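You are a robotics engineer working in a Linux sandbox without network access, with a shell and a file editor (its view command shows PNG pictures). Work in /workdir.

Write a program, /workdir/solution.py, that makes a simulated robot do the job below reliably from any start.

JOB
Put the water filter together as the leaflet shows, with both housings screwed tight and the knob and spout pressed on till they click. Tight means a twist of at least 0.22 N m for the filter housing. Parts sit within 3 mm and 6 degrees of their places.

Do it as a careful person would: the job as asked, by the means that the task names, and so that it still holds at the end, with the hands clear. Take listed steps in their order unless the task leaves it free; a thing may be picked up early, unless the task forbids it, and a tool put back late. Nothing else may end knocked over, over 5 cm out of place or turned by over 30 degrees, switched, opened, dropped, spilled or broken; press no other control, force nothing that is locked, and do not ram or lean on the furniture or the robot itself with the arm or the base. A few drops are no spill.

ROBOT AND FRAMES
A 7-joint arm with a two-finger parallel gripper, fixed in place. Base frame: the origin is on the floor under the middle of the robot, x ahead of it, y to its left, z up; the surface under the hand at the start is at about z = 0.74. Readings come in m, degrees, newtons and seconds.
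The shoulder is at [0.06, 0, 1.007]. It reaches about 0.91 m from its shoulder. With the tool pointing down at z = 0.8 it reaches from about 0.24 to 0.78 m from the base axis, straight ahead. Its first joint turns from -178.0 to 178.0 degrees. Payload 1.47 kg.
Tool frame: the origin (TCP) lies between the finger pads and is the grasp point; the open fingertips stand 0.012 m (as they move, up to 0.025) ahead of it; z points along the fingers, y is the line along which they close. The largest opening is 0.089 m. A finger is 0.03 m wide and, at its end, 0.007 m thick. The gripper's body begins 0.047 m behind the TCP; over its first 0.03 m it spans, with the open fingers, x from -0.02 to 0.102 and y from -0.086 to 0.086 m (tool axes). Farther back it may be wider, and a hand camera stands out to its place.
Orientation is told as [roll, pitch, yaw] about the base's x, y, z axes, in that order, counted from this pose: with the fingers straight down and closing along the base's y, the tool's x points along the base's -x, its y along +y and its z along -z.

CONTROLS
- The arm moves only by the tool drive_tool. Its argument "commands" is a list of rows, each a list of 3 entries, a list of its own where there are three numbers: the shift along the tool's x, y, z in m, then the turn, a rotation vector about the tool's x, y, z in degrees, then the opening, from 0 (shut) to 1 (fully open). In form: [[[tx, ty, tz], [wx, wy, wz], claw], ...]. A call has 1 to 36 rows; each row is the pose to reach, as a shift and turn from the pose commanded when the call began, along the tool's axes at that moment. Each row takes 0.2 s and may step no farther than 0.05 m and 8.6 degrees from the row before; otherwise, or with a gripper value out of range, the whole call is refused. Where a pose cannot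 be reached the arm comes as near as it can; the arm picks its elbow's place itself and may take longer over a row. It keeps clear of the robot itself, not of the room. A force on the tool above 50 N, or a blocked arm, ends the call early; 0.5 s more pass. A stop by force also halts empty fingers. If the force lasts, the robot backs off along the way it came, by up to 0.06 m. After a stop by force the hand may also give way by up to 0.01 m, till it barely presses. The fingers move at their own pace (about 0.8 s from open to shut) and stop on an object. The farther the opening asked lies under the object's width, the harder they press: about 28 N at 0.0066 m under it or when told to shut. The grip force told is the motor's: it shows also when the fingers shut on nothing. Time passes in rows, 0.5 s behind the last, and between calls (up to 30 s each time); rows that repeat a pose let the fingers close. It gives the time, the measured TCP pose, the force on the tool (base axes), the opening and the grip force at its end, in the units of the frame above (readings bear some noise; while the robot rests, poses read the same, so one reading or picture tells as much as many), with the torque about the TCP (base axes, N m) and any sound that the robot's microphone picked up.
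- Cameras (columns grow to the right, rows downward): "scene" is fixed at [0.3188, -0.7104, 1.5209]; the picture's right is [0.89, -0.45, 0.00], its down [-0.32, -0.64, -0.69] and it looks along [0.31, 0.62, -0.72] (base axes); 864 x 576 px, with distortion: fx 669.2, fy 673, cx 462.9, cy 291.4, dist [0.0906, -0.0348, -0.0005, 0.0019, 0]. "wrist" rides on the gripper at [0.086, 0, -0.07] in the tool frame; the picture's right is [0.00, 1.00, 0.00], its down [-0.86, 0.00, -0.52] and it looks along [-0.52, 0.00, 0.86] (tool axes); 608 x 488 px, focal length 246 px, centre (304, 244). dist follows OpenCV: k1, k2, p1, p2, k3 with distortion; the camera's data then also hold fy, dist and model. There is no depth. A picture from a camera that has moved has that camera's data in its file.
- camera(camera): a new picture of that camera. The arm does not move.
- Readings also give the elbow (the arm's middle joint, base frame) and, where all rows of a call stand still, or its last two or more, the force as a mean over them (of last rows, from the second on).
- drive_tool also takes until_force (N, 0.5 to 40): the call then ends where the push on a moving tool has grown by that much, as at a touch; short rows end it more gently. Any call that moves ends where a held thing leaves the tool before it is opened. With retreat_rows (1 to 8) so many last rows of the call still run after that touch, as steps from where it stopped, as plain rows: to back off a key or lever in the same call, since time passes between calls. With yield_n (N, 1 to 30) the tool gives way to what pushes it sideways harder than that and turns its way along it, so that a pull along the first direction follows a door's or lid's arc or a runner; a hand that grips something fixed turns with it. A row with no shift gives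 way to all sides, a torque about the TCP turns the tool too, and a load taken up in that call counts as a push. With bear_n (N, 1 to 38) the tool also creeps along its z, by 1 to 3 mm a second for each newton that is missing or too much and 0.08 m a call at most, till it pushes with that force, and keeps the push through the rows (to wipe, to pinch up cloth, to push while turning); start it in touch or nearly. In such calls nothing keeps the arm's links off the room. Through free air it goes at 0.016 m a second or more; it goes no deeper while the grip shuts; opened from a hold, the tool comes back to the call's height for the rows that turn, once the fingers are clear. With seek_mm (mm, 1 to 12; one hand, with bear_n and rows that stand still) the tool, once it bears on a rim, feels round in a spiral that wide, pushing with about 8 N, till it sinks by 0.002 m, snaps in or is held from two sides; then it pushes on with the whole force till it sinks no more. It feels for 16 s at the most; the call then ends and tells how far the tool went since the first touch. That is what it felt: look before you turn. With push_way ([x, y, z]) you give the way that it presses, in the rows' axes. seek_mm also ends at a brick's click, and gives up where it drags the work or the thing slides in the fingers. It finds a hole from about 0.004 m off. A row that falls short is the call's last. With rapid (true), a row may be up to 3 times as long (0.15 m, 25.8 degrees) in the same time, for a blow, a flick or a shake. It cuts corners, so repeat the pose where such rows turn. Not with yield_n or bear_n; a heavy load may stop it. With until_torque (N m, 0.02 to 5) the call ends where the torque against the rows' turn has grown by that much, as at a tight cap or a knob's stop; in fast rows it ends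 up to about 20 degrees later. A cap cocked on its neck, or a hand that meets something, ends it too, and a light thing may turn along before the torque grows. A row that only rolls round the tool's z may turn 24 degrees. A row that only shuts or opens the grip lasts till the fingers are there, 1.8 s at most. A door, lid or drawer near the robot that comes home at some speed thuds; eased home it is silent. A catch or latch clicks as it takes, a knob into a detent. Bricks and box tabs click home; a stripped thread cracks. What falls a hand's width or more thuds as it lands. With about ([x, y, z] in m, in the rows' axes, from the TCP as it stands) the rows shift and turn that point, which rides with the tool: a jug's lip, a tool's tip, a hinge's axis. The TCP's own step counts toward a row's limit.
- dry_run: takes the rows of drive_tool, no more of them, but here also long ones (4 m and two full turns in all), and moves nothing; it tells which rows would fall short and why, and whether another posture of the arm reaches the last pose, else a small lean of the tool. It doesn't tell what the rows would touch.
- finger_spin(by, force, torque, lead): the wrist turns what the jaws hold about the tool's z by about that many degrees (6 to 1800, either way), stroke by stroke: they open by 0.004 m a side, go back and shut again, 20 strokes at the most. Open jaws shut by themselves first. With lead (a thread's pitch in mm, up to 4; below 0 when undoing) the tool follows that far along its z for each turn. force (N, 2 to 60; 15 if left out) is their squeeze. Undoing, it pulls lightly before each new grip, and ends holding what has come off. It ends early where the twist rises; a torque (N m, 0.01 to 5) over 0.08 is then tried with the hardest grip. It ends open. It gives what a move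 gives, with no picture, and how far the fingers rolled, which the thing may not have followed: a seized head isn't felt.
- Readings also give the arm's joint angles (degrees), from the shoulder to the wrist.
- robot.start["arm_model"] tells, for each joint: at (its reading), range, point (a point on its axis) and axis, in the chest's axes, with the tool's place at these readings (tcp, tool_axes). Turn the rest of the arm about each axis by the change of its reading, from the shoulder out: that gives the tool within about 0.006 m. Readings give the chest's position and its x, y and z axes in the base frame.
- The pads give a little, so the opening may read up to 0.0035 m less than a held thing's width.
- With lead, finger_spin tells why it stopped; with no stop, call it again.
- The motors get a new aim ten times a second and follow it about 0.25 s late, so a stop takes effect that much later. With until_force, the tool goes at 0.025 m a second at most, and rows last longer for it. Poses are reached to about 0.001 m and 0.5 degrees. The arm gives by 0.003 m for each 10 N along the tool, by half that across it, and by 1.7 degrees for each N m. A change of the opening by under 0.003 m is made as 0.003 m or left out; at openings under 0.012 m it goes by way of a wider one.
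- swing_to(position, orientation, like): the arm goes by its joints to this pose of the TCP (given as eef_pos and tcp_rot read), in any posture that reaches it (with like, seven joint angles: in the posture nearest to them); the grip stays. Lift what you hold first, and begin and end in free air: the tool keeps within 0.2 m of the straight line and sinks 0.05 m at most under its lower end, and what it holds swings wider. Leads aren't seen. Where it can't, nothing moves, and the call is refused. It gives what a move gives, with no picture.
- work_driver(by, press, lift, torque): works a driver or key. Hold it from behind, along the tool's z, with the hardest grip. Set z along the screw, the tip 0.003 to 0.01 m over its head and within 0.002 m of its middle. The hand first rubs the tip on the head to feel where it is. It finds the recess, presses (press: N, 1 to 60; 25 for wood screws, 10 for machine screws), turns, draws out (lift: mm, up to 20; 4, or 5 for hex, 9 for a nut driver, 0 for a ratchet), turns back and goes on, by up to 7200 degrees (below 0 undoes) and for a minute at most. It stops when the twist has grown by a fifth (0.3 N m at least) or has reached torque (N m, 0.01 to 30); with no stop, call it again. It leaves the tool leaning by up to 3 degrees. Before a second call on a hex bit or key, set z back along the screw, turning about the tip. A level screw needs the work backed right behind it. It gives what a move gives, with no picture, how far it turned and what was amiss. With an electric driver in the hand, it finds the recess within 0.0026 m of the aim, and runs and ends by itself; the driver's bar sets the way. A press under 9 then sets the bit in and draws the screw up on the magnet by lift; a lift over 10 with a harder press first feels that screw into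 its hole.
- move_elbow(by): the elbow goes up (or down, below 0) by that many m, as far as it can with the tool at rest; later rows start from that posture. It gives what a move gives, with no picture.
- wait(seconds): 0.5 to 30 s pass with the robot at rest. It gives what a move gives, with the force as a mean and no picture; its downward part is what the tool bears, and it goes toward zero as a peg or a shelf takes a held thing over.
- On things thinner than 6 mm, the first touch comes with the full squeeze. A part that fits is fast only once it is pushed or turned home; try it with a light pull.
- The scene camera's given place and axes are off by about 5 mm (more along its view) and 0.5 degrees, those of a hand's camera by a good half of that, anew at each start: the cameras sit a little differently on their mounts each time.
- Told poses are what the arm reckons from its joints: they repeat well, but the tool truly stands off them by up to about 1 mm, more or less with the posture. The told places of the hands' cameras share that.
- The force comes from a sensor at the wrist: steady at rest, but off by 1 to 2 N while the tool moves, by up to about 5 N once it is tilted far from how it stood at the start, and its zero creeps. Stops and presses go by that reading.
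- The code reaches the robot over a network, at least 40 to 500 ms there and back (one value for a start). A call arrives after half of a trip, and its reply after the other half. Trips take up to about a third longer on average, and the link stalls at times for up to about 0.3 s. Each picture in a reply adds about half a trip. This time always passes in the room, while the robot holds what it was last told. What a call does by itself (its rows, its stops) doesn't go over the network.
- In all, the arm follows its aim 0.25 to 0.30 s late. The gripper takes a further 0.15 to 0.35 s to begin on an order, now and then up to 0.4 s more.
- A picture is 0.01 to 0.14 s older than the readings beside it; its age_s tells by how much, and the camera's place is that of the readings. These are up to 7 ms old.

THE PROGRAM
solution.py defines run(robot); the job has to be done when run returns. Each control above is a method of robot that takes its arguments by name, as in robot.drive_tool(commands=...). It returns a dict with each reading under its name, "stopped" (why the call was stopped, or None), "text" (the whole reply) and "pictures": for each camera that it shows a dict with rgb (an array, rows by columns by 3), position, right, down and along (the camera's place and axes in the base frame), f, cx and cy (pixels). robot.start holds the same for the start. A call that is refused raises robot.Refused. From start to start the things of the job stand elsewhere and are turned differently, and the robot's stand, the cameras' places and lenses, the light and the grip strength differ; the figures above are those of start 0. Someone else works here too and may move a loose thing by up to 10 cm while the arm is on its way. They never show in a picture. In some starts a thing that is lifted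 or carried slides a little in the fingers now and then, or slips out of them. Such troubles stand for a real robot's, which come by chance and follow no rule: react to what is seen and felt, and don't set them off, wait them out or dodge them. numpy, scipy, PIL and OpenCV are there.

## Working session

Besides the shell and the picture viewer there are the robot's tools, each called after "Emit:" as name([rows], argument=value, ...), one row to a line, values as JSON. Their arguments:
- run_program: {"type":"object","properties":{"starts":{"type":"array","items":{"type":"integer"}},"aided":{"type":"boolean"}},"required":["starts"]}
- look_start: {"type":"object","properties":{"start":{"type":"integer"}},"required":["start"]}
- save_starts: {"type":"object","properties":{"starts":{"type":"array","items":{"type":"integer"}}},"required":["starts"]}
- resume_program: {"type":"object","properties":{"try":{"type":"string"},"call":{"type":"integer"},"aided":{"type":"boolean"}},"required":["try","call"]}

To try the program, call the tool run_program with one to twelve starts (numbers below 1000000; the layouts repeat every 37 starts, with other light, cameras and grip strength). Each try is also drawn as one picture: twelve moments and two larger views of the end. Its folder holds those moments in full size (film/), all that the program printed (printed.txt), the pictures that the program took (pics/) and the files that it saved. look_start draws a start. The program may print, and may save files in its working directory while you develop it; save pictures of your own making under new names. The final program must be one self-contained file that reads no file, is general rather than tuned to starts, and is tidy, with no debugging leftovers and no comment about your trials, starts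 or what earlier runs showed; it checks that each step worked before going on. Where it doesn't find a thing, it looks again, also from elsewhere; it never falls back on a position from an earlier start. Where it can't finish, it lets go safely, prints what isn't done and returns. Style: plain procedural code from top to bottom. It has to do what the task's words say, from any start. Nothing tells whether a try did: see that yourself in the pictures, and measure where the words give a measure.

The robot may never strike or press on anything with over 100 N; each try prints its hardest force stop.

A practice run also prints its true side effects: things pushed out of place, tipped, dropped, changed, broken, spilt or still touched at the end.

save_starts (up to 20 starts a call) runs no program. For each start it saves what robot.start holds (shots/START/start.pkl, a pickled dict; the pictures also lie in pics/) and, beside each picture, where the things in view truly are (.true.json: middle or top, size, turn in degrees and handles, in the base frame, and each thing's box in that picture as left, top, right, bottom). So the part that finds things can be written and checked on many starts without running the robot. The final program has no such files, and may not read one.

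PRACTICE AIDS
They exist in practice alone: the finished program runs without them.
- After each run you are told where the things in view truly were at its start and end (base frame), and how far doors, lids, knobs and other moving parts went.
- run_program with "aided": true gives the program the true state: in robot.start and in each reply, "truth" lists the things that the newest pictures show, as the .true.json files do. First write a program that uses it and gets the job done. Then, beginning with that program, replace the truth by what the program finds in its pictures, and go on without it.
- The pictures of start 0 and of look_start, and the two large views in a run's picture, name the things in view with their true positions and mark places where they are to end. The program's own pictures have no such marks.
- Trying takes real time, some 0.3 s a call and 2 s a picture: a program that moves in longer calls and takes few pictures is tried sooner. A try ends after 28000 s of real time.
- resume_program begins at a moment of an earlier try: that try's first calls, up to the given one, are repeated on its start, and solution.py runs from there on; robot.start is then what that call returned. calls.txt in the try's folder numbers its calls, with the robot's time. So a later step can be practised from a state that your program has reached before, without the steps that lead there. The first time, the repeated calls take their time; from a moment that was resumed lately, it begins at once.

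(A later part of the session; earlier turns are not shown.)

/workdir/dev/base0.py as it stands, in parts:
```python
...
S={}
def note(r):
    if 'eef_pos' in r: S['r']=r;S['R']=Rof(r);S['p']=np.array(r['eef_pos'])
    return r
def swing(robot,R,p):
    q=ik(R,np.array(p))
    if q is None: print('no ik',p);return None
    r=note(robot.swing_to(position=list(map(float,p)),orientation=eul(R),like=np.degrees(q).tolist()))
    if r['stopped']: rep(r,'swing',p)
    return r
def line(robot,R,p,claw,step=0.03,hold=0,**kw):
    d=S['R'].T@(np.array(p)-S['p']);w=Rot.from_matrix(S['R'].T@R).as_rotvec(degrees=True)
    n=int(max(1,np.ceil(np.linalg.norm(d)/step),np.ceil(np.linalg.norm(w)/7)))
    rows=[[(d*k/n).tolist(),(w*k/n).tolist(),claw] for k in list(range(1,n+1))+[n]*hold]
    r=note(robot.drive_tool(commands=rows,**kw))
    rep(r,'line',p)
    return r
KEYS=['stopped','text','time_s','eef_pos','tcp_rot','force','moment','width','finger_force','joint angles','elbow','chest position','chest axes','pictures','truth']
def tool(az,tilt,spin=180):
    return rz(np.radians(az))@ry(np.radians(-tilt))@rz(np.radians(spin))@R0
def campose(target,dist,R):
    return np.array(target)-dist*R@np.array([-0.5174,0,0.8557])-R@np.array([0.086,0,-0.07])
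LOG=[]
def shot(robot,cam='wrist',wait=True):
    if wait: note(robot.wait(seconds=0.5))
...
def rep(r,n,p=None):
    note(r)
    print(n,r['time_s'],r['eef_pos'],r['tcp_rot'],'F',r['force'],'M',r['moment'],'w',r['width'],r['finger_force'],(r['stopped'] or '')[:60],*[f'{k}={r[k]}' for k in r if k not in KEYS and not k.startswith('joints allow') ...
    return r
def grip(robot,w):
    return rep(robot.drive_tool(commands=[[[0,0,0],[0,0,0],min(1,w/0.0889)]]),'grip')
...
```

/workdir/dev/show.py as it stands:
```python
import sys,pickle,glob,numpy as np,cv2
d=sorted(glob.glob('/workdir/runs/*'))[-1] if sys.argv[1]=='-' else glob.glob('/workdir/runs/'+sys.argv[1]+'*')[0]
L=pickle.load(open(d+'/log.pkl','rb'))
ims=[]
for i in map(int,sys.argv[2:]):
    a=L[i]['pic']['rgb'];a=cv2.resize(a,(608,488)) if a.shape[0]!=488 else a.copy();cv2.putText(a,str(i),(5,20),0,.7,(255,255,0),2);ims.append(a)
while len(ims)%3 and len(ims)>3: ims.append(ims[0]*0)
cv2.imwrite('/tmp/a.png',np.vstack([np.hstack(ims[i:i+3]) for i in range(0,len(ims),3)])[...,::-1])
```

Emit:
run_program(starts=[0], aided=true)

```text
start 0: the program ran to its end; ended at 89 s after 73 calls; force stops 0; side effects: none; picture: runs/008_start0/film.png
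truly, at the start (base frame, m): sealing ring middle [0.59, -0.345, 0.754], turned -90.0 degrees; white filter cartridge middle [0.515, -0.017, 0.787], turned 167.0 degrees; sealing ring middle [0.59, -0.435, 0.754], turned -90.0 degrees; black filter cartridge middle [0.803, -0.045, 0.787], turned 32.0 degrees; filter housing middle [0.764, 0.11, 0.768], turned 89.0 degrees; filter housing middle [0.531, 0.176, 0.768], turned -22.0 degrees; spout middle [0.767, -0.08, 0.751], turned -67.0 degrees; tap knob middle [0.736, -0.208, 0.751], turned 24.0 degrees
truly, at the end (base frame, m): sealing ring middle [0.593, -0.353, 0.754], turned -88.0 degrees; white filter cartridge middle [0.515, -0.017, 0.787], turned 167.0 degrees; sealing ring middle [0.64, -0.008, 0.77], turned -93.0 degrees; black filter cartridge middle [0.803, -0.045, 0.787], turned 32.0 degrees; filter housing middle [0.764, 0.11, 0.768], turned 89.0 degrees; filter housing middle [0.531, 0.176, 0.768], turned -22.0 degrees; spout middle [0.767, -0.08, 0.751], turned -67.0 degrees; tap knob middle [0.736, -0.208, 0.751], turned 24.0 degrees; leaflet middle [0.989, -0.072, 0.873], turned -97.0 degrees
 commande
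grip 57.8 [0.5888, -0.346, 0.7872] [0.5, 0.3, -90.0] F [-0.2, -0.1, -0.1] M [0.01, -0.03, 0.0] w 0.0706 0.0 
line 58.6 [0.5896, -0.3449, 0.798] [0.0, 0.0, -90.0] F [-0.6, 0.0, -0.4] M [0.0, -0.07, 0.0] w 0.0706 0.1 
line 60.1 [0.5685, -0.4349, 0.8102] [0.0, 0.1, -90.0] F [-0.2, 0.5, -0.2] M [-0.07, -0.04, -0.01] w 0.022 0.0 
line 61.1 [0.567, -0.4345, 0.7892] [-0.1, 0.1, -90.0] F [-0.2, -0.1, 0.0] M [0.01, -0.04, 0.01] w 0.022 0.0 
line 63.7 [0.5685, -0.4356, 0.7765] [0.0, 0.0, -90.0] F [1.2, -0.9, -0.1] M [0.06, -0.06, -0.01] w 0.0223 1.0 stopped in row 10: the force on the tool changed by as much 
   shot 9 [('sealing', [0.593, -0.353, 0.754], -88.0, 0), ('sealing', [0.59, -0.435, 0.754], -90.0, 0)]
line 66.0 [0.5685, -0.4356, 0.7765] [0.0, 0.1, -90.0] F [1.6, 0.8, -1.4] M [0.11, -0.07, 0.01] w 0.0223 1.2 
grip 67.5 [0.568, -0.4359, 0.7774] [0.0, 0.0, -90.0] F [-0.2, -0.4, 0.1] M [0.05, -0.02, 0.0] w 0.0108 28.2 
   shot 10 [('sealing', [0.593, -0.353, 0.754], -88.0, 0), ('sealing', [0.591, -0.436, 0.754], -92.0, 0)]
line 70.0 [0.5671, -0.4341, 0.7903] [0.0, 0.0, -90.0] F [-0.2, -0.3, -0.1] M [0.04, -0.02, -0.01] w 0.0108 27.8 
   shot 11 [('sealing', [0.593, -0.353, 0.754], -88.0, 0), ('sealing', [0.59, -0.435, 0.767], -92.0, 0)]
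line 72.7 [0.5678, -0.4348, 0.8802] [0.2, -0.2, -90.0] F [0.2, 0.1, 0.3] M [-0.02, 0.02, 0.0] w 0.0108 28.1 
   shot 12 [('sealing', [0.593, -0.353, 0.754], -88.0, 0), ('sealing', [0.591, -0.435, 0.857], -92.0, 1)]
   shot 13 [('sealing', [0.593, -0.353, 0.754], -88.0, 0), ('sealing', [0.641, -0.008, 0.864], -93.0, 0)]
line 78.6 [0.6171, -0.0082, 0.8382] [0.2, 0.3, -90.1] F [-0.5, -0.3, 0.1] M [0.03, -0.07, 0.0] w 0.0108 27.9 
   shot 14 [('sealing', [0.593, -0.353, 0.754], -88.0, 0), ('sealing', [0.64, -0.008, 0.815], -93.0, 1)]
line 83.0 [0.6173, -0.008, 0.8191] [0.2, 0.3, -90.1] F [-0.5, -0.2, 0.9] M [0.02, -0.02, 0.0] w 0.0108 28.0 stopped in row 13: the force on the tool changed by as much 
   shot 15 [('sealing', [0.593, -0.353, 0.754], -88.0, 0), ('sealing', [0.64, -0.008, 0.796], -93.0, 1)]
grip 85.5 [0.6175, -0.0078, 0.8193] [0.0, -0.2, -89.6] F [-0.6, 0.3, 0.6] M [-0.01, -0.05, 0.0] w 0.0155 0.2 
   shot 16 [('sealing', [0.593, -0.353, 0.754], -88.0, 0), ('sealing', [0.64, -0.008, 0.77], -93.0, 0)]
line 88.2 [0.6171, -0.0082, 0.8877] [0.2, 0.3, -90.1] F [-0.3, -0.3, 0.0] M [0.04, -0.05, 0.0] w 0.0155 0.1 
   shot 17 [('sealing', [0.593, -0.353, 0.754], -88.0, 0), ('sealing', [0.64, -0.008, 0.77], -93.0, 0)]
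```

```bash
cd /workdir; d=$(ls -d runs/* | tail -1); echo $d; head -30 $d/printed.txt | grep -v ^line | cut -c1-110; python3 dev/show.py - 10 11 14 15 16 17
```

```text
runs/008_start0
grip 5.4 [0.59, -0.3451, 0.9001] [-0.2, 0.0, -89.9] F [0.1, -0.1, 0.3] M [0.02, 0.02, 0.0] w 0.0698 0.0 
grip 9.5 [0.5899, -0.3445, 0.7686] [0.0, -0.1, -90.4] F [-0.3, -0.2, -0.1] M [0.02, -0.05, 0.0] w 0.0544 0.5 
   shot 0 [('sealing', [0.591, -0.346, 0.758], -90.0, 0), ('sealing', [0.59, -0.435, 0.754], -90.0, 0)]
   shot 1 [('sealing', [0.59, -0.345, 0.764], -90.0, 0), ('sealing', [0.59, -0.435, 0.754], -90.0, 0)]
wait 19.7 [0.5897, -0.3451, 0.779] [0.0, -0.1, -89.9] F [-0.2, 0.1, -0.1] M [-0.03, -0.03, 0.0] w 0.054 1.1 
   shot 2 [('sealing', [0.59, -0.346, 0.764], -90.0, 0), ('sealing', [0.59, -0.435, 0.754], -90.0, 0)]
grip 23.5 [0.5899, -0.345, 0.7684] [0.0, -0.1, -89.9] F [0.0, 0.0, 0.1] M [0.0, -0.01, 0.01] w 0.0698 0.1 
grip 25.8 [0.5899, -0.345, 0.7684] [0.0, -0.1, -89.9] F [0.1, 0.0, 0.3] M [-0.01, 0.0, 0.01] w 0.0526 0.7 
   shot 3 [('sealing', [0.59, -0.345, 0.754], -89.0, 0), ('sealing', [0.59, -0.435, 0.754], -90.0, 0)]
   shot 4 [('sealing', [0.59, -0.346, 0.754], -90.0, 0), ('sealing', [0.59, -0.435, 0.754], -90.0, 0)]
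wait 36.1 [0.5901, -0.3454, 0.7784] [0.0, 0.0, -90.4] F [0.0, 0.1, 0.1] M [-0.02, 0.0, 0.0] w 0.0518 0.0 
   shot 5 [('sealing', [0.59, -0.346, 0.754], -90.0, 0), ('sealing', [0.59, -0.435, 0.754], -90.0, 0)]
grip 41.6 [0.5914, -0.3452, 0.7783] [-0.3, 0.2, -90.2] F [0.0, -0.2, 0.0] M [0.03, 0.0, 0.0] w 0.0706 0.1 
grip 43.7 [0.5899, -0.3443, 0.7609] [0.1, -0.1, -89.8] F [1.0, -0.1, 4.2] M [-0.29, 0.74, -0.55] w 0.0601 26.6
   shot 6 [('sealing', [0.591, -0.346, 0.754], -90.0, 0), ('sealing', [0.59, -0.435, 0.754], -90.0, 0)]
   shot 7 [('sealing', [0.593, -0.353, 0.754], -88.0, 0), ('sealing', [0.59, -0.435, 0.754], -90.0, 0)]
wait 54.8 [0.5888, -0.3461, 0.7874] [0.5, 0.3, -90.0] F [-0.2, 0.1, -0.1] M [-0.02, -0.03, 0.0] w 0.0504 0.1 
   shot 8 [('sealing', [0.593, -0.353, 0.754], -88.0, 0), ('sealing', [0.59, -0.435, 0.754], -90.0, 0)]
```

View /tmp/a.png

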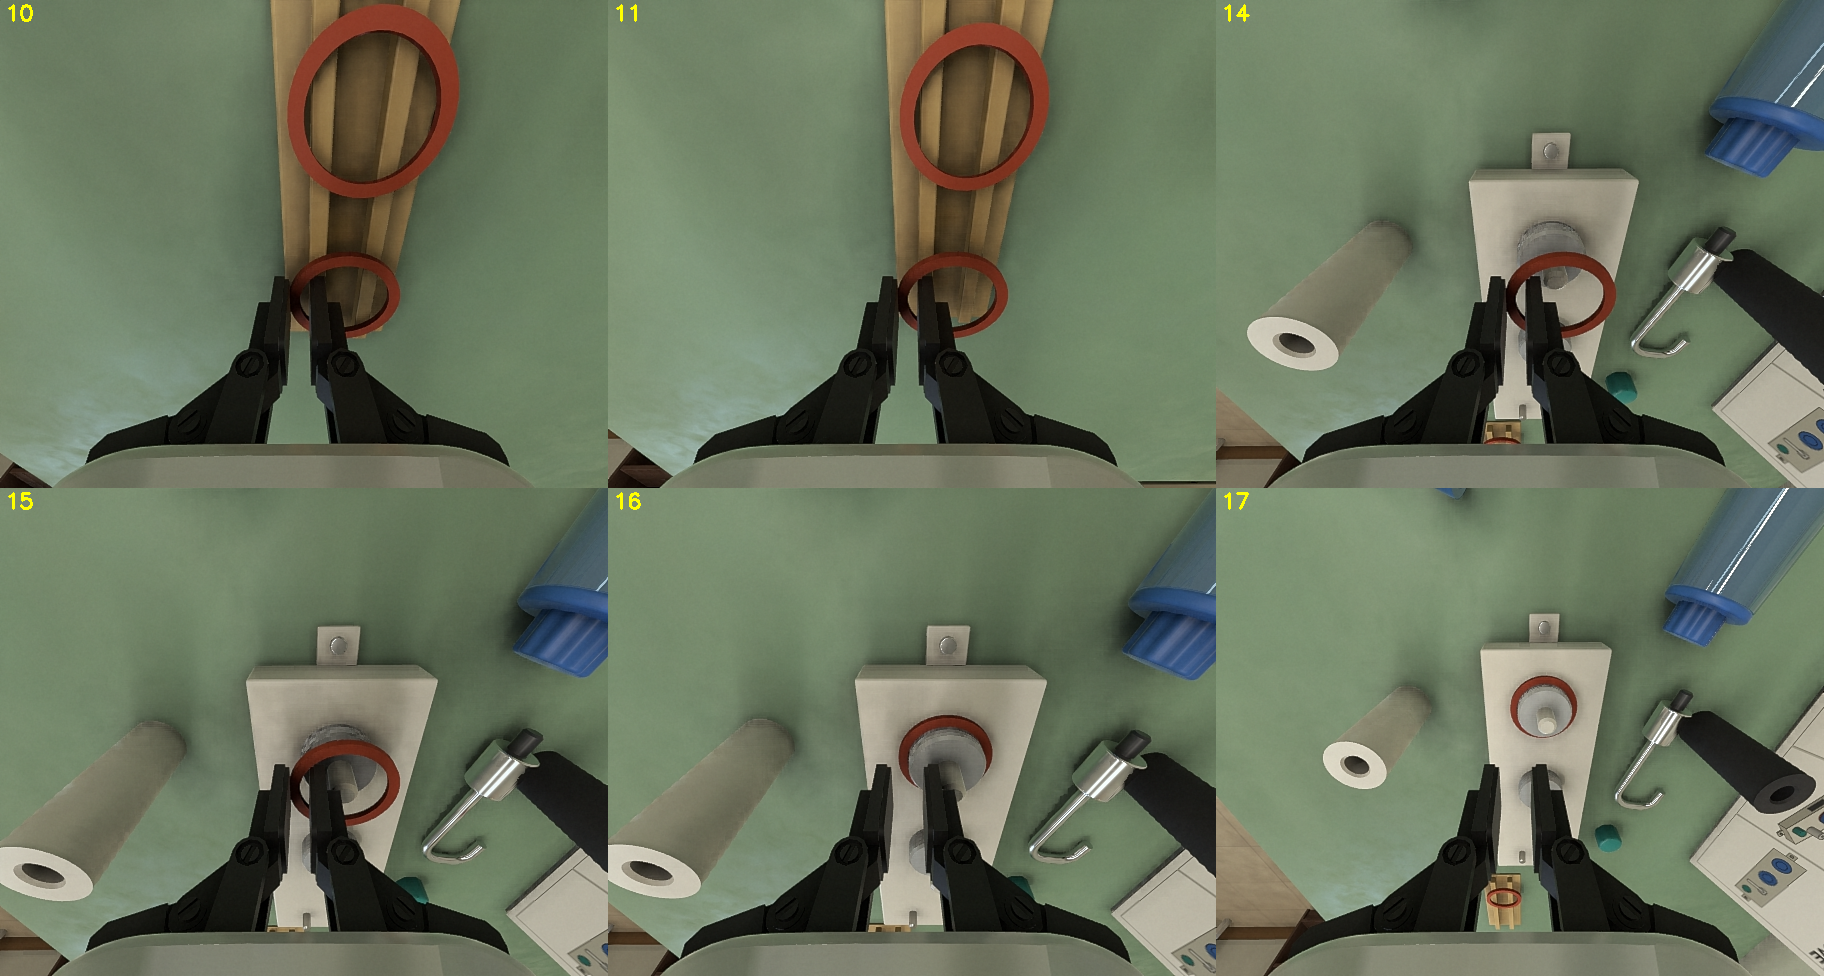

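```bash
cd /workdir; d=$(ls -d runs/* | tail -1); sed -n 12,30p $d/printed.txt | cut -c1-260
```

```text
grip 23.5 [0.5899, -0.345, 0.7684] [0.0, -0.1, -89.9] F [0.0, 0.0, 0.1] M [0.0, -0.01, 0.01] w 0.0698 0.1 
line 24.4 [0.5899, -0.345, 0.7684] [0.0, -0.1, -89.9] F [0.0, 0.0, 0.3] M [-0.01, -0.01, 0.01] w 0.0698 0.0 
grip 25.8 [0.5899, -0.345, 0.7684] [0.0, -0.1, -89.9] F [0.1, 0.0, 0.3] M [-0.01, 0.0, 0.01] w 0.0526 0.7 
line 26.9 [0.5896, -0.3451, 0.7728] [0.0, -0.1, -89.9] F [0.0, -0.2, 0.1] M [0.03, 0.0, 0.0] w 0.0526 0.4 
   shot 3 [('sealing', [0.59, -0.345, 0.754], -89.0, 0), ('sealing', [0.59, -0.435, 0.754], -90.0, 0)]
line 29.2 [0.5902, -0.3454, 0.7788] [0.0, -0.1, -90.4] F [0.1, 0.2, 0.0] M [-0.04, 0.01, 0.0] w 0.0518 0.0 
   shot 4 [('sealing', [0.59, -0.346, 0.754], -90.0, 0), ('sealing', [0.59, -0.435, 0.754], -90.0, 0)]
wait 36.1 [0.5901, -0.3454, 0.7784] [0.0, 0.0, -90.4] F [0.0, 0.1, 0.1] M [-0.02, 0.0, 0.0] w 0.0518 0.0 
   shot 5 [('sealing', [0.59, -0.346, 0.754], -90.0, 0), ('sealing', [0.59, -0.435, 0.754], -90.0, 0)]
line 39.3 [0.5914, -0.3453, 0.7776] [-0.3, 0.2, -90.2] F [-4.7, 3.3, 13.5] M [0.05, 0.31, -0.03] w 0.0529 4.7 
grip 41.6 [0.5914, -0.3452, 0.7783] [-0.3, 0.2, -90.2] F [0.0, -0.2, 0.0] M [0.03, 0.0, 0.0] w 0.0706 0.1 
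line 42.4 [0.5894, -0.3443, 0.7592] [0.2, -0.1, -89.7] F [0.0, 0.1, 0.3] M [-0.03, 0.0, 0.01] w 0.0706 0.0 
grip 43.7 [0.5899, -0.3443, 0.7609] [0.1, -0.1, -89.8] F [1.0, -0.1, 4.2] M [-0.29, 0.74, -0.55] w 0.0601 26.6 
line 45.0 [0.59, -0.3441, 0.7612] [-0.1, -0.3, -90.0] F [14.9, -6.6, -13.1] M [-0.18, 1.34, -0.47] w 0.0601 26.6 
   shot 6 [('sealing', [0.591, -0.346, 0.754], -90.0, 0), ('sealing', [0.59, -0.435, 0.754], -90.0, 0)]
line 47.9 [0.5902, -0.3442, 0.7629] [-0.7, 0.0, -90.1] F [26.9, -13.7, -37.6] M [-0.56, 0.47, -0.26] w 0.059 24.5 
   shot 7 [('sealing', [0.593, -0.353, 0.754], -88.0, 0), ('sealing', [0.59, -0.435, 0.754], -90.0, 0)]
wait 54.8 [0.5888, -0.3461, 0.7874] [0.5, 0.3, -90.0] F [-0.2, 0.1, -0.1] M [-0.02, -0.03, 0.0] w 0.0504 0.1 
   shot 8 [('sealing', [0.593, -0.353, 0.754], -88.0, 0), ('sealing', [0.59, -0.435, 0.754], -90.0, 0)]
```

```bash
cd /workdir; python3 - <<'E'
s=open('dev/base0.py').read()
a=s.index('def line(');b=s.index('KEYS=')
s=s[:a]+'''def line(robot,R,p,claw,step=0.03,hold=0,**kw):
    p=np.array(p);R1,p1=S['Rc'],S['pc']
    d=R1.T@(p-p1);w=Rot.from_matrix(R1.T@R).as_rotvec(degrees=True)
    n=int(max(1,np.ceil(np.linalg.norm(d)/step),np.ceil(np.linalg.norm(w)/7)))
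    rows=[[(d*k/n).tolist(),(w*k/n).tolist(),claw] for k in list(range(1,n+1))+[n]*hold]
    r=note(robot.drive_tool(commands=rows,**kw))
    if r['stopped'] or 'bear_n' in kw:
        k=np.clip((S['p']-p1)@(p-p1)/((p-p1)@(p-p1)+1e-12),0,1)
        S['Rc'],S['pc']=(R,p1+k*(p-p1)) if 'line' in (r['stopped'] or '') else (S['R'],S['p'])
    else: S['Rc'],S['pc']=R,p
    rep(r,'line %s'%np.round(1e3*(S['p']-p),1),p)
    return r
def sync(): S['Rc'],S['pc']=S['R'],S['p']
'''+s[b:]
s=s.replace("    if r['stopped']: rep(r,'swing',p)\n","    S['Rc'],S['pc']=R,np.array(p)\n    if r['stopped']: rep(r,'swing',p);sync()\n")
s=s.replace("(r['stopped'] or '')[:60]","(r['stopped'] or '')[:S.get('n',60)]")
open('dev/base0.py','w').write(s)
E
cat > dev/ex3.py <<'E'
def run(robot):
    note(robot.start)
    B1=np.array([0.64,-0.008,0.768]);B2=np.array([0.64,-0.096,0.768])
    S['watch']='ring'
    R=tool(0,0,270)
    for y,B,off in ((-0.345,B1,[0.001,0,0]),(-0.435,B2,[0,0.0015,0])):
        ring=[0.59-0.0224,y]
        swing(robot,R,ring+[0.9]);grip(robot,0.022)
        line(robot,R,ring+[0.79],0.022/0.0889,hold=2)
        line(robot,R,ring+[0.7775],0.022/0.0889,step=0.004,hold=2)
        grip(robot,0)
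        line(robot,R,ring+[0.9],0)
        B=B-[0.0224,0,0]+off
        swing(robot,R,B+[0,0,0.12])
        line(robot,R,B+[0,0,0.07],0,hold=3)
        line(robot,R,B+[0,0,0.053],0,step=0.004,hold=3);shot(robot)
        grip(robot,0.016);shot(robot)
        line(robot,R,B+[0,0,0.12],0.016/0.0889)
    S['watch']='cartridge'
    for c0,B,tilt,sp in (([0.515,-0.017],B1,0,180),([0.803,-0.045],B2,20,100)):
        R=tool(0,tilt,sp)
        swing(robot,R,c0+[0.93]);grip(robot,0.06)
        line(robot,R,c0+[0.825],0.06/0.0889,hold=3)
        grip(robot,0)
        line(robot,R,c0+[0.96],0)
        swing(robot,R,B+[0,0,0.2]);
        line(robot,R,B+[0,0,0.125],0,hold=3)
        line(robot,R,B+[0,0,0.09],0,step=0.002,until_force=4)
        grip(robot,0.06)
        line(robot,R,B+[0,0,0.2],0.06/0.0889);shot(robot)
    S['watch']='housing';S['n']=300
    a=np.array([np.cos(2.761),np.sin(2.761),0]);g=np.array([.5935,.1507,.768])+0.09*a
    z=np.array([0,0,-1.]);R=np.c_[a,np.cross(z,a),z]
    swing(robot,R,g+[0,0,0.2]);grip(robot,0.08)
    line(robot,R,g+[0,0,0.06],0.9);shot(robot)
    line(robot,R,g+[0,0,0.01],0.9,hold=2);shot(robot)
    grip(robot,0);line(robot,R,g+[0,0,0.25],0);shot(robot)
    R=tool(0,90,180);B=B1-[0.01,0,0]
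    swing(robot,R,B+[0,0,0.28]);shot(robot)
    line(robot,R,B+[0,0,0.22],0,hold=3);shot(robot)
    line(robot,R,B+[0,0,0.12],0,step=0.01,hold=3);shot(robot);shot(robot,'scene')
    line(robot,R,B+[0,0,0.09],0,step=0.002,until_force=5);shot(robot)
    grip(robot,0.07);shot(robot)
    line(robot,R,S['pc']+[-0.06,0,0],0.07/0.0889);line(robot,R,S['pc']+[0,0,0.2],0.07/0.0889)
    R=tool(0,0,180)
    swing(robot,R,B1+[0,0,0.24]);grip(robot,0.05);shot(robot)
E
cat dev/base0.py dev/ex3.py > solution.py
```

```text
(no output)
```

Emit:
run_program(starts=[0], aided=true)

```text
start 0: the program ran to its end; ended at 141 s after 89 calls; force stops 0; side effects: none; picture: runs/009_start0/film.png
truly, at the start (base frame, m): sealing ring middle [0.59, -0.345, 0.754], turned -90.0 degrees; white filter cartridge middle [0.515, -0.017, 0.787], turned 167.0 degrees; sealing ring middle [0.59, -0.435, 0.754], turned -90.0 degrees; black filter cartridge middle [0.803, -0.045, 0.787], turned 32.0 degrees; filter housing middle [0.764, 0.11, 0.768], turned 89.0 degrees; filter housing middle [0.531, 0.176, 0.768], turned -22.0 degrees; spout middle [0.767, -0.08, 0.751], turned -67.0 degrees; tap knob middle [0.736, -0.208, 0.751], turned 24.0 degrees
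truly, at the end (base frame, m): sealing ring middle [0.64, -0.008, 0.77], turned -94.0 degrees; white filter cartridge middle [0.64, -0.009, 0.83], turned 167.0 degrees; sealing ring middle [0.64, -0.096, 0.77], turned -85.0 degrees; black filter cartridge middle [0.763, -0.129, 0.765], turned 137.0 degrees; filter housing middle [0.764, 0.11, 0.768], turned 89.0 degrees; filter housing middle [0.64, -0.008, 0.848], turned -180.0 degrees; spout middle [0.763, -0.078, 0.751], turned -99.0 degrees; tap knob middle [0.736, -0.208, 0.751], turned 24.0 degrees; leaflet middle [0.989, -0.072, 0.873], turned -97.0 degrees
.0, 90)]
line [-0.1  0.1 -0.2] 101.0 [0.5098, 0.1842, 0.7778] [-0.2, 0.1, -21.8] F [-0.4, 0.0, 0.2] M [0.0, -0.06, 0.0] w 0.0799 0.1 
   shot 7 [('filter ', [0.764, 0.11, 0.768], 89.0, 90), ('filter ', [0.531, 0.176, 0.768], -22.0, 90)]
grip 104.2 [0.5099, 0.1842, 0.778] [-0.1, 0.1, -21.8] F [-0.2, -0.1, 0.3] M [-0.01, -0.09, 0.0] w 0.0554 27.6 
line [-0.  -0.1  0.1] 106.5 [0.5099, 0.184, 1.0181] [-0.2, 0.2, -21.8] F [0.4, 0.1, -1.1] M [-0.01, 0.08, 0.0] w 0.0554 27.4 
   shot 8 [('filter ', [0.764, 0.11, 0.768], 89.0, 90), ('filter ', [0.531, 0.175, 1.008], 61.0, 90)]
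solution.py:125: UserWarning: Gimbal lock detected. Setting third angle to zero since it is not possible to uniquely determine all angles.
  swing(robot,R,B+[0,0,0.28]);shot(robot)
   shot 9 [('filter ', [0.764, 0.11, 0.768], 89.0, 90), ('filter ', [0.64, -0.008, 1.025], -180.0, 0)]
line [ 0.1 -0.4 -0.2] 117.2 [0.6301, -0.0084, 0.9878] [32.3, 90.0, -147.7] F [-0.2, -0.5, -0.6] M [-0.01, 0.04, 0.08] w 0.0554 27.8 
   shot 10 [('filter ', [0.764, 0.11, 0.768], 89.0, 90), ('filter ', [0.64, -0.008, 0.965], -180.0, 0)]
line [ 0.  -0.3  0. ] 121.8 [0.63, -0.0083, 0.888] [31.5, 90.0, -148.5] F [-0.4, -0.8, -0.7] M [0.0, 0.02, 0.12] w 0.0554 28.0 
   shot 11 [('filter ', [0.764, 0.11, 0.768], 89.0, 90), ('filter ', [0.64, -0.008, 0.865], -180.0, 0)]
   shot 12 [('filter ', [0.764, 0.11, 0.768], 89.0, 90), ('filter ', [0.64, -0.008, 0.865], -180.0, 0)]
line [-0.3 -0.2 13.2] 127.5 [0.6297, -0.0082, 0.8712] [19.1, 90.0, -160.9] F [0.0, -0.6, 0.4] M [0.06, 0.03, 0.07] w 0.0554 28.1 stopped in row 12: the force on the tool changed by as much as was asked; the commanded pose now lies on the row's line, as far along as the tool got
   shot 13 [('filter ', [0.764, 0.11, 0.768], 89.0, 90), ('filter ', [0.64, -0.008, 0.848], -180.0, 0)]
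grip 130.2 [0.6297, -0.0082, 0.8712] [17.9, 90.0, -162.1] F [0.0, -0.7, 0.2] M [0.0, 0.0, 0.11] w 0.0698 0.1 
   shot 14 [('filter ', [0.764, 0.11, 0.768], 89.0, 90), ('filter ', [0.64, -0.008, 0.848], -180.0, 0)]
line [0.1 0.1 0.2] 132.6 [0.5701, -0.0079, 0.8714] [18.2, 90.0, -161.9] F [-0.1, -0.5, 0.1] M [0.01, -0.03, 0.07] w 0.0698 0.0 
line [-0.2 -0.1  0.3] 134.7 [0.5698, -0.0081, 1.0715] [10.7, 90.0, -169.3] F [-0.4, -0.8, 0.0] M [0.0, -0.04, 0.11] w 0.0698 0.0 
grip 140.0 [0.6407, -0.0078, 1.0081] [0.1, 0.0, 179.9] F [-0.3, -0.3, 0.2] M [0.03, -0.06, 0.0] w 0.05 0.1 
   shot 15 [('filter ', [0.764, 0.11, 0.768], 89.0, 90), ('filter ', [0.64, -0.008, 0.848], -180.0, 0)]
```

```bash
cd /workdir; d=$(ls -d runs/* | tail -1); echo $d; head -42 $d/printed.txt | cut -c1-110; python3 dev/show.py - 7 8 10 12 14 15; tail -1 $d/calls.txt
```

```text
runs/009_start0
grip 4.6 [0.5677, -0.3454, 0.8999] [-0.1, 0.0, -90.2] F [0.0, 0.3, 0.4] M [-0.04, 0.0, 0.0] w 0.022 0.1 
line [ 0.3  0.4 -0.4] 6.5 [0.5679, -0.3446, 0.7896] [-0.1, 0.0, -90.2] F [-0.2, 0.0, 0.3] M [0.0, -0.03, 0.0] 
line [ 0.3 -0.1 -0.2] 8.3 [0.5679, -0.3451, 0.7773] [-0.1, 0.0, -90.2] F [-0.1, 0.5, -0.1] M [-0.07, -0.01, 0.
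grip 9.6 [0.5679, -0.3451, 0.7773] [-0.1, 0.0, -90.2] F [-0.1, 0.4, -0.2] M [-0.06, -0.01, 0.01] w 0.0108 28.3
line [0.4 0.4 0.7] 11.4 [0.568, -0.3446, 0.9007] [-0.1, 0.0, -90.2] F [-0.3, 0.2, 0.0] M [-0.04, -0.04, 0.0] w
line [0.1 0.1 0.1] 16.2 [0.6187, -0.0079, 0.8381] [-0.1, 0.0, -90.2] F [-0.1, 0.1, 0.0] M [-0.01, -0.01, 0.0] 
line [-0.2  0.1  0.2] 18.4 [0.6184, -0.0079, 0.8212] [-0.1, 0.0, -90.2] F [-0.4, 0.0, -0.1] M [0.0, -0.06, 0.0
   shot 0 [('sealing', [0.641, -0.008, 0.798], -90.0, 0), ('sealing', [0.59, -0.435, 0.754], -90.0, 0)]
grip 21.3 [0.6181, -0.0079, 0.8215] [-0.2, 0.0, -90.2] F [-2.1, 0.2, 0.8] M [-0.03, -0.05, 0.0] w 0.0155 0.1 
   shot 1 [('sealing', [0.64, -0.008, 0.77], -94.0, 0), ('sealing', [0.59, -0.435, 0.754], -90.0, 0)]
line [-0.7 -0.3  0.1] 23.8 [0.6179, -0.0083, 0.8881] [-0.1, 0.0, -90.2] F [-0.3, -0.4, -0.1] M [0.05, -0.05, 0
grip 28.3 [0.568, -0.4348, 0.9003] [0.0, 0.2, -90.0] F [-0.2, 0.1, 0.0] M [-0.02, -0.03, 0.01] w 0.0216 0.0 
line [-0.1  0.4 -0.1] 30.2 [0.5675, -0.4346, 0.7899] [0.0, 0.2, -90.0] F [-0.1, -0.1, 0.3] M [0.02, -0.02, 0.0
line [-0.2  0.3 -0.5] 32.2 [0.5674, -0.4347, 0.777] [0.0, 0.2, -90.0] F [-0.4, 0.1, 0.2] M [-0.02, -0.05, 0.01
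grip 33.5 [0.5674, -0.4347, 0.777] [0.0, 0.2, -90.0] F [-0.3, 0.0, 0.3] M [0.0, -0.04, 0.01] w 0.0108 28.1 
line [-0.6  0.2 -0.2] 35.2 [0.567, -0.4348, 0.8998] [0.0, 0.2, -90.0] F [-0.2, -0.2, -0.1] M [0.02, -0.02, 0.0
line [ 0.6 -0.1 -0.1] 40.1 [0.6182, -0.0946, 0.8379] [0.0, 0.0, -89.7] F [0.0, 0.1, 0.0] M [-0.01, 0.0, 0.0] w
line [ 0.3  0.  -0. ] 42.4 [0.6179, -0.0945, 0.821] [0.0, 0.1, -89.7] F [0.2, 0.1, 0.1] M [-0.02, 0.02, 0.01] 
   shot 2 [('sealing', [0.64, -0.008, 0.77], -94.0, 0), ('sealing', [0.641, -0.094, 0.798], -89.0, 0)]
grip 45.4 [0.6177, -0.0946, 0.8212] [0.0, 0.1, -89.9] F [-1.5, -0.1, 0.9] M [-0.01, -0.03, 0.0] w 0.0155 0.1 
   shot 3 [('sealing', [0.64, -0.008, 0.77], -94.0, 0), ('sealing', [0.64, -0.096, 0.77], -85.0, 0)]
line [-0.2  0.2 -0.6] 48.0 [0.6174, -0.0943, 0.8874] [0.0, 0.1, -89.9] F [-0.2, 0.0, 0.0] M [0.0, -0.04, 0.0] 
grip 52.1 [0.515, -0.0171, 0.9301] [-0.2, -0.1, 179.9] F [-0.4, 0.0, -0.2] M [0.0, -0.06, 0.0] w 0.0601 0.0 
line [0.2 0.2 0.1] 54.2 [0.5152, -0.0168, 0.8251] [0.0, 0.1, 180.0] F [-0.3, -0.2, 0.3] M [0.02, -0.06, 0.0] w
grip 56.2 [0.5153, -0.0168, 0.8253] [0.0, 0.1, 180.0] F [-0.3, -0.1, 0.4] M [0.04, -0.05, 0.0] w 0.0367 28.1 
line [-0.2  0.   0. ] 57.9 [0.5148, -0.017, 0.96] [0.0, 0.0, 180.0] F [-0.3, 0.3, -0.3] M [-0.05, -0.03, 0.0] 
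line [-0.2 -0.2 -0.1] 61.4 [0.6398, -0.0082, 0.8929] [0.1, -0.2, -180.0] F [-0.3, -0.2, -0.3] M [0.03, -0.04, 
line [ 0.5 -0.1  8.9] 65.2 [0.6405, -0.0081, 0.8669] [0.1, -0.2, -179.9] F [0.1, 0.0, 0.7] M [0.03, 0.03, 0.01
grip 66.7 [0.6406, -0.0082, 0.8669] [0.1, -0.2, -179.9] F [0.2, -0.1, 0.3] M [0.01, 0.03, 0.01] w 0.0601 0.1 
line [ 0.  -0.1 -0.3] 68.2 [0.64, -0.0081, 0.9677] [0.1, -0.2, -179.9] F [-0.6, 0.0, -0.2] M [-0.01, -0.08, 0.
   shot 4 [('white f', [0.64, -0.009, 0.83], 167.0, 0), ('black f', [0.803, -0.045, 0.787], 32.0, 0)]
grip 72.6 [0.8031, -0.0451, 0.9303] [-19.7, 3.4, 99.4] F [-0.2, -0.1, 0.2] M [0.02, -0.03, 0.0] w 0.0601 0.1 
line [-0.1  0.4 -0.4] 74.7 [0.8029, -0.0446, 0.8246] [-19.7, 3.4, 99.4] F [-0.3, -0.4, 0.2] M [0.06, -0.04, 0.
grip 76.7 [0.8032, -0.0447, 0.8244] [-19.7, 3.4, 99.4] F [-0.3, -0.2, -0.4] M [0.02, -0.03, -0.01] w 0.0367 27
line [-0.6  0.3  0.1] 78.4 [0.8024, -0.0447, 0.9601] [-19.7, 3.4, 99.4] F [-0.2, -0.2, -0.7] M [0.03, -0.03, 0
line [-0.1 -0.1 -0.1] 82.0 [0.6399, -0.0961, 0.8929] [-19.8, 3.4, 99.4] F [-0.5, -0.3, -0.3] M [0.04, -0.05, 0
line [1.3 0.1 8.5] 86.0 [0.6413, -0.0959, 0.8665] [-20.2, 3.4, 99.4] F [3.3, 0.1, -0.2] M [0.06, -0.23, 0.01] 
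grip 87.5 [0.6396, -0.0965, 0.8661] [-19.6, 3.5, 99.4] F [0.0, -0.2, 0.3] M [0.03, 0.0, 0.0] w 0.0601 0.1 
line [ 0.1  0.1 -0.1] 88.9 [0.6401, -0.0959, 0.9679] [-19.6, 3.5, 99.4] F [-0.3, -0.4, 0.5] M [0.05, -0.03, 0.
   shot 5 [('white f', [0.64, -0.009, 0.83], 167.0, 0), ('black f', [0.763, -0.129, 0.765], 137.0, 98)]
grip 96.4 [0.5101, 0.184, 0.9677] [0.2, 0.2, -21.8] F [-0.1, -0.3, 0.3] M [0.04, -0.02, 0.0] w 0.0799 0.0 
line [ 0.5  0.2 -0.3] 98.0 [0.5104, 0.1843, 0.8277] [-0.2, 0.1, -21.8] F [-0.3, 0.0, 0.1] M [-0.01, -0.05, 0.0
89 141.2 s camera
```

View /tmp/a.png

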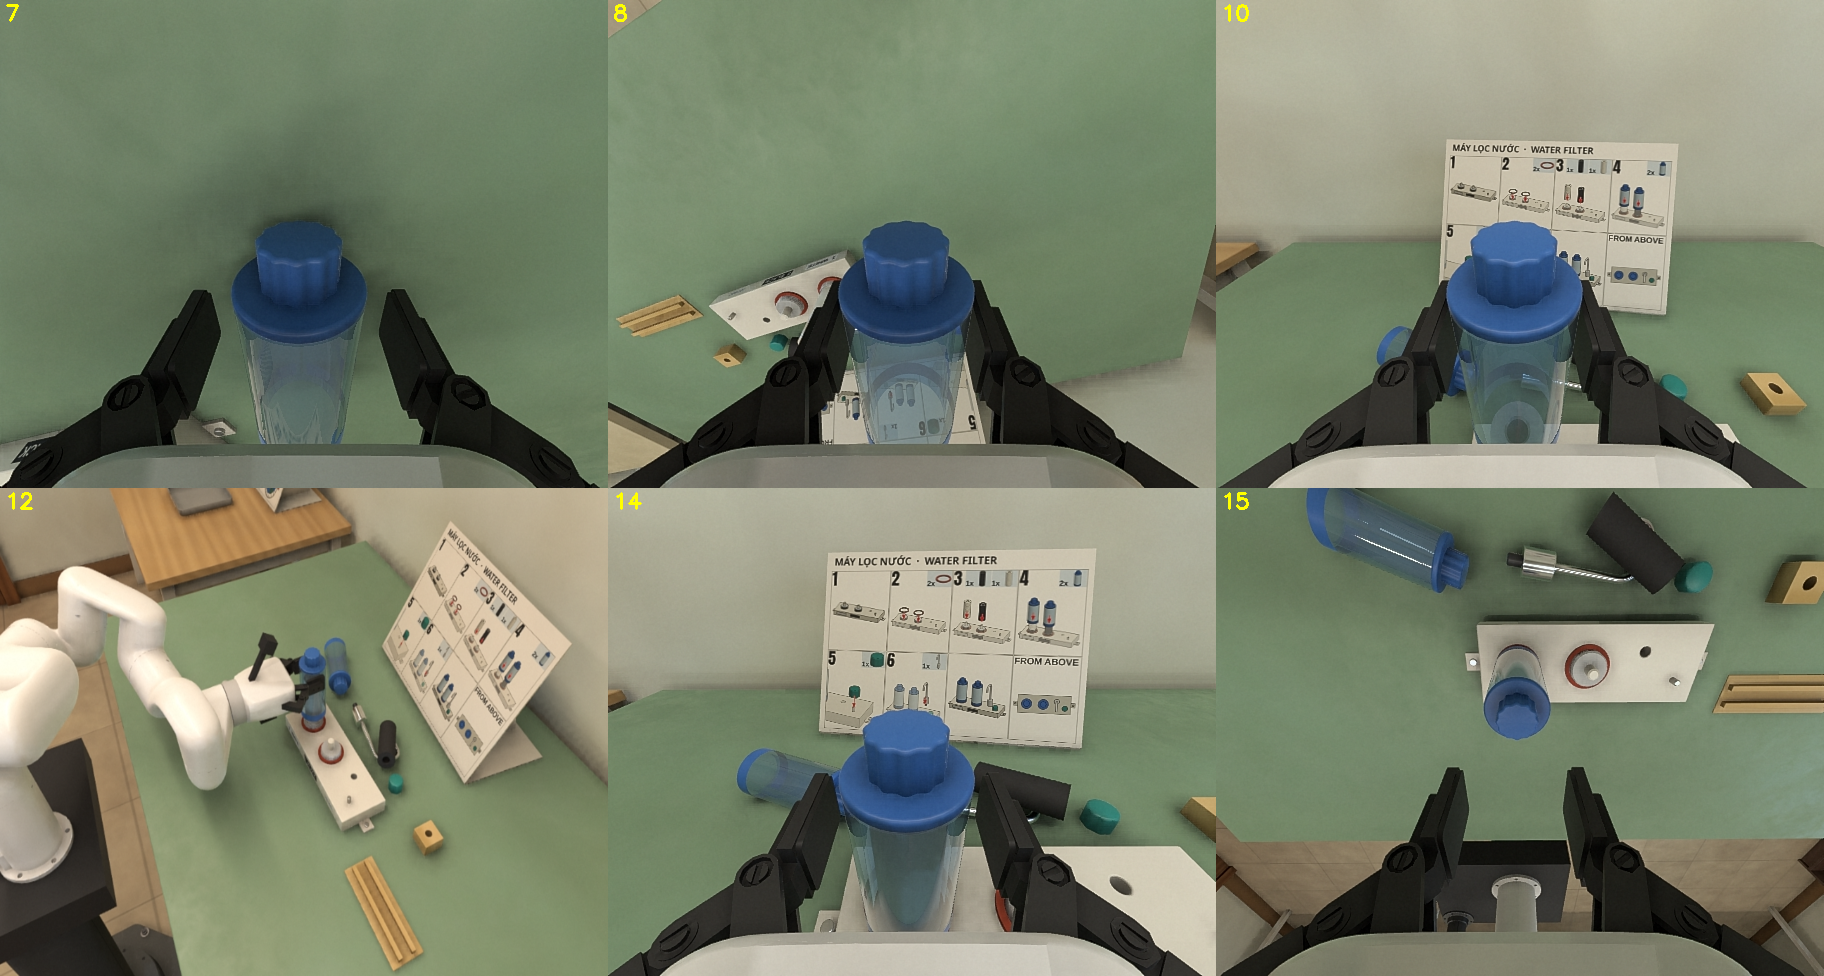

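```bash
cd /workdir; cat > dev/ex3.py <<'E'
def run(robot):
    note(robot.wait(seconds=0.5));sync()
    B1=np.array([0.64,-0.008,0.768])
    S['watch']='housing';S['n']=300
    R=tool(0,0,180)
    swing(robot,R,B1+[0,0,0.22])
    line(robot,R,B1+[0,0,0.1545],0.05/0.0889,step=0.01,hold=2);shot(robot)
    for k in range(4):
        r=robot.finger_spin(by=540,force=15,torque=0.3,lead=3)
        rep(r,'spin');shot(robot)
        if k==0: print(r['text'])
    sync()
    line(robot,R,B1+[0,0,0.25],0.05/0.0889);shot(robot)
    S['watch']='knob'
    K=[0.736,-0.208]
    R=tool(0,0,150)
    swing(robot,R,K+[0.9]);line(robot,R,K+[0.81],0.5);shot(robot)
    line(robot,R,K+[0.745+0.0246],0.5,step=0.01,hold=2)
    grip(robot,0);shot(robot);line(robot,R,K+[0.9],0);shot(robot)
    T=np.array([0.622,-0.21,0.768])
    swing(robot,R,T+[0,0,0.12]);line(robot,R,T+[0,0,0.05],0,hold=3);shot(robot)
    line(robot,R,T+[0,0,0.02],0,step=0.002,until_force=4);shot(robot)
    for f in (8,15,25,35):
        r=line(robot,R,S['pc'],0,hold=9,bear_n=f);shot(robot)
    print(r['text'])
    grip(robot,0.045);sync()
    line(robot,R,T+[0,0,0.12],0.5);shot(robot)
E
cat dev/base0.py dev/ex3.py > solution.py
```

```text
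(no output)
```

Emit:
resume_program(try="runs/009_start0", call=89, aided=true)

```text
start 0: the program ran to its end; ended at 309 s after 54 calls; force stops 0; side effects: none; picture: runs/010_start0/film.png
truly, at the start (base frame, m): sealing ring middle [0.59, -0.345, 0.754], turned -90.0 degrees; white filter cartridge middle [0.515, -0.017, 0.787], turned 167.0 degrees; sealing ring middle [0.59, -0.435, 0.754], turned -90.0 degrees; black filter cartridge middle [0.803, -0.045, 0.787], turned 32.0 degrees; filter housing middle [0.764, 0.11, 0.768], turned 89.0 degrees; filter housing middle [0.531, 0.176, 0.768], turned -22.0 degrees; spout middle [0.767, -0.08, 0.751], turned -67.0 degrees; tap knob middle [0.736, -0.208, 0.751], turned 24.0 degrees
truly, at the end (base frame, m): sealing ring middle [0.64, -0.008, 0.77], turned -94.0 degrees; white filter cartridge middle [0.64, -0.009, 0.83], turned 167.0 degrees; sealing ring middle [0.64, -0.096, 0.77], turned -85.0 degrees; black filter cartridge middle [0.761, -0.125, 0.764], turned 132.0 degrees; filter housing middle [0.64, -0.008, 0.839], turned 173.0 degrees; spout middle [0.762, -0.078, 0.752], turned -126.0 degrees; tap knob middle [0.622, -0.21, 0.781], turned 29.0 degrees; leaflet middle [0.989, -0.072, 0.873], turned -97.0 degrees
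, 24.0, 0)]
line [-0.1 -0.3  0.9] 271.6 [0.7359, -0.2083, 0.7705] [0.1, 0.0, 150.1] F [-0.2, -0.1, -0.1] M [0.0, -0.03, -0.01] w 0.0443 0.0 
grip 274.2 [0.7361, -0.2084, 0.7705] [0.1, 0.0, 150.1] F [-0.4, -0.1, 1.7] M [0.02, -0.01, 0.0] w 0.0295 28.0 
   shot 7 [('tap kno', [0.736, -0.208, 0.751], 24.0, 0)]
line [-0.8 -0.1  0.3] 277.3 [0.7352, -0.2081, 0.9003] [0.1, 0.0, 150.1] F [0.0, -0.2, 0.1] M [0.03, 0.0, -0.01] w 0.0295 28.3 
   shot 8 [('tap kno', [0.735, -0.208, 0.88], 24.0, 0)]
line [ 0.1 -0.6 -0.1] 282.5 [0.6221, -0.2106, 0.8179] [0.1, -0.2, 149.8] F [0.2, 0.2, 0.0] M [-0.03, 0.01, 0.0] w 0.0295 28.0 
   shot 9 [('tap kno', [0.622, -0.21, 0.798], 24.0, 0)]
line [ 0.1 -0.3 12.1] 286.7 [0.6221, -0.2103, 0.8001] [0.1, -0.2, 149.8] F [-0.1, 0.5, 0.8] M [-0.07, -0.07, 0.0] w 0.0295 27.7 stopped in row 12: the force on the tool changed by as much as was asked; the commanded pose now lies on the row's line, as far along as the tool got
   shot 10 [('tap kno', [0.622, -0.21, 0.781], 24.0, 0)]
line [ 0.6 -0.3 -0.1] 290.6 [0.6226, -0.2103, 0.8] [0.0, 0.0, 149.8] F [-2.6, 1.2, 7.8] M [-0.04, 0.01, 0.0] w 0.0295 28.0 
   shot 11 [('tap kno', [0.622, -0.21, 0.781], 24.0, 0)]
line [ 0.   0.  -0.1] 294.7 [0.6226, -0.2103, 0.7999] [0.0, 0.2, 150.3] F [-6.3, 2.3, 14.9] M [0.03, 0.13, 0.0] w 0.0295 27.6 
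   shot 12 [('tap kno', [0.622, -0.21, 0.78], 24.0, 0)]
line [ 1.7 -0.9 -4.3] 298.6 [0.6243, -0.2112, 0.7956] [0.0, 0.3, 149.7] F [-8.8, 2.6, 23.4] M [0.1, 0.18, 0.0] w 0.0295 27.8 
   shot 13 [('tap kno', [0.622, -0.21, 0.78], 27.0, 0)]
line [ 1.  -0.7 -2.7] 302.6 [0.6253, -0.2119, 0.7929] [0.0, 0.0, 150.2] F [-13.5, 4.6, 35.1] M [0.12, 0.41, -0.02] w 0.0295 27.5 
   shot 14 [('tap kno', [0.622, -0.21, 0.78], 29.0, 0)]
time_s: 302.6
eef_pos: [0.6253, -0.2119, 0.7929]
tcp_rot: [0.0, 0.0, 150.2]
force: [-13.5, 4.6, 35.1]
mean force: [-12.98, 4.45, 33.99]
moment: [0.12, 0.41, -0.02]
width: 0.0295
finger_force: 27.5
joint angles: [-21.0, 37.6, 0.6, 93.8, -0.5, 48.6, 9.6]
elbow: [0.2659, -0.0788, 1.2071]
joints allow a turn about the tool's z of: [190.0, -210.0]
chest position: [-0.0009, 0.0001, 1.0072]
chest axes: [[1.0, 0.0, 0.001], [0.0, 1.0, -0.0003], [-0.001, 0.0003, 1.0]]
grip 305.9 [0.6253, -0.2119, 0.7931] [0.0, 0.0, 150.2] F [-0.1, -0.1, 0.3] M [0.01, -0.02, 0.0] w 0.0454 0.1 
line [ -3.1   1.4 -22.8] 307.4 [0.6189, -0.2086, 0.8652] [0.0, -0.4, 150.2] F [0.3, 0.0, -0.2] M [0.0, 0.04, 0.0] w 0.0454 0.1 
   shot 15 [('tap kno', [0.622, -0.21, 0.781], 29.0, 0)]
```

```bash
cd /workdir; d=$(ls -d runs/* | tail -1); echo $d; head -32 $d/printed.txt | cut -c1-420; python3 dev/show.py - 0 4 8 9 10 15; tail -1 $d/calls.txt
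```

```text
runs/010_start0
line [ 0.1  0.  -0.2] 145.8 [0.6401, -0.008, 0.9223] [0.1, 0.0, 179.9] F [-0.1, -0.1, -0.2] M [0.01, -0.03, -0.01] w 0.05 0.0 
   shot 0 [('filter ', [0.764, 0.11, 0.768], 89.0, 90), ('filter ', [0.64, -0.008, 0.848], -180.0, 0)]
spin 179.0 [0.6395, -0.0083, 0.9172] [0.4, 0.5, 2.5] F [-0.1, 0.2, -0.1] M [-0.03, -0.02, 0.0] w 0.0479 0.1  fingers rolled=540.0 strokes=4
   shot 1 [('filter ', [0.764, 0.11, 0.768], 89.0, 90), ('filter ', [0.64, -0.008, 0.844], 3.0, 0)]
time_s: 179.0
eef_pos: [0.6395, -0.0083, 0.9172]
tcp_rot: [0.4, 0.5, 2.5]
force: [-0.1, 0.2, -0.1]
mean force: [-0.29, 0.29, -0.05]
moment: [-0.03, -0.02, 0.0]
width: 0.0479
finger_force: 0.1
joint angles: [26.0, 27.3, -33.0, 93.3, 16.4, 64.7, 166.1]
elbow: [0.2291, 0.05, 1.247]
chest position: [-0.0001, 0.0001, 1.0068]
chest axes: [[1.0, 0.0, 0.0], [0.0, 1.0, 0.0], [0.0, 0.0, 1.0]]
fingers rolled: 540.0
strokes: 4
spin 231.3 [0.6399, -0.0081, 0.9134] [-0.3, -0.2, -178.0] F [-0.3, 0.0, -0.1] M [-0.01, -0.07, 0.0] w 0.0479 0.1  fingers rolled=540.0 strokes=5
   shot 2 [('filter ', [0.764, 0.11, 0.768], 89.0, 90), ('filter ', [0.64, -0.008, 0.839], -178.0, 0)]
spin 245.6 [0.64, -0.0082, 0.9139] [-0.4, -0.2, 173.2] F [-0.1, -0.1, -0.3] M [0.01, -0.02, -0.01] w 0.0479 0.1 the twist at the wrist rose to the torque asked for fingers rolled=1.0 strokes=2
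   shot 3 [('filter ', [0.764, 0.11, 0.768], 89.0, 90), ('filter ', [0.64, -0.008, 0.839], 173.0, 0)]
spin 260.4 [0.6399, -0.0081, 0.9138] [-0.2, 0.0, 155.2] F [0.0, 0.2, -0.2] M [-0.04, -0.02, -0.01] w 0.0475 0.1 the twist at the wrist rose to the torque asked for fingers rolled=9.0 strokes=2
   shot 4 [('filter ', [0.764, 0.11, 0.768], 89.0, 90), ('filter ', [0.64, -0.008, 0.839], 173.0, 0)]
line [-0.4 -0.1 -0.3] 263.1 [0.6396, -0.0081, 1.0177] [-0.2, -0.2, -179.9] F [-0.5, 0.3, -0.4] M [-0.05, -0.09, -0.01] w 0.0504 0.1 
   shot 5 [('filter ', [0.764, 0.11, 0.768], 89.0, 90), ('filter ', [0.64, -0.008, 0.839], 173.0, 0)]
line [0.  0.1 1.2] 268.2 [0.736, -0.2079, 0.8112] [0.1, 0.0, 150.1] F [0.3, -0.2, 0.0] M [0.02, 0.04, -0.01] w 0.0443 0.2 
   shot 6 [('tap kno', [0.736, -0.208, 0.751], 24.0, 0)]
line [-0.1 -0.3  0.9] 271.6 [0.7359, -0.2083, 0.7705] [0.1, 0.0, 150.1] F [-0.2, -0.1, -0.1] M [0.0, -0.03, -0.01] w 0.0443 0.0 
grip 274.2 [0.7361, -0.2084, 0.7705] [0.1, 0.0, 150.1] F [-0.4, -0.1, 1.7] M [0.02, -0.01, 0.0] w 0.0295 28.0 
   shot 7 [('tap kno', [0.736, -0.208, 0.751], 24.0, 0)]
line [-0.8 -0.1  0.3] 277.3 [0.7352, -0.2081, 0.9003] [0.1, 0.0, 150.1] F [0.0, -0.2, 0.1] M [0.03, 0.0, -0.01] w 0.0295 28.3 
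143 308.6 s camera
```

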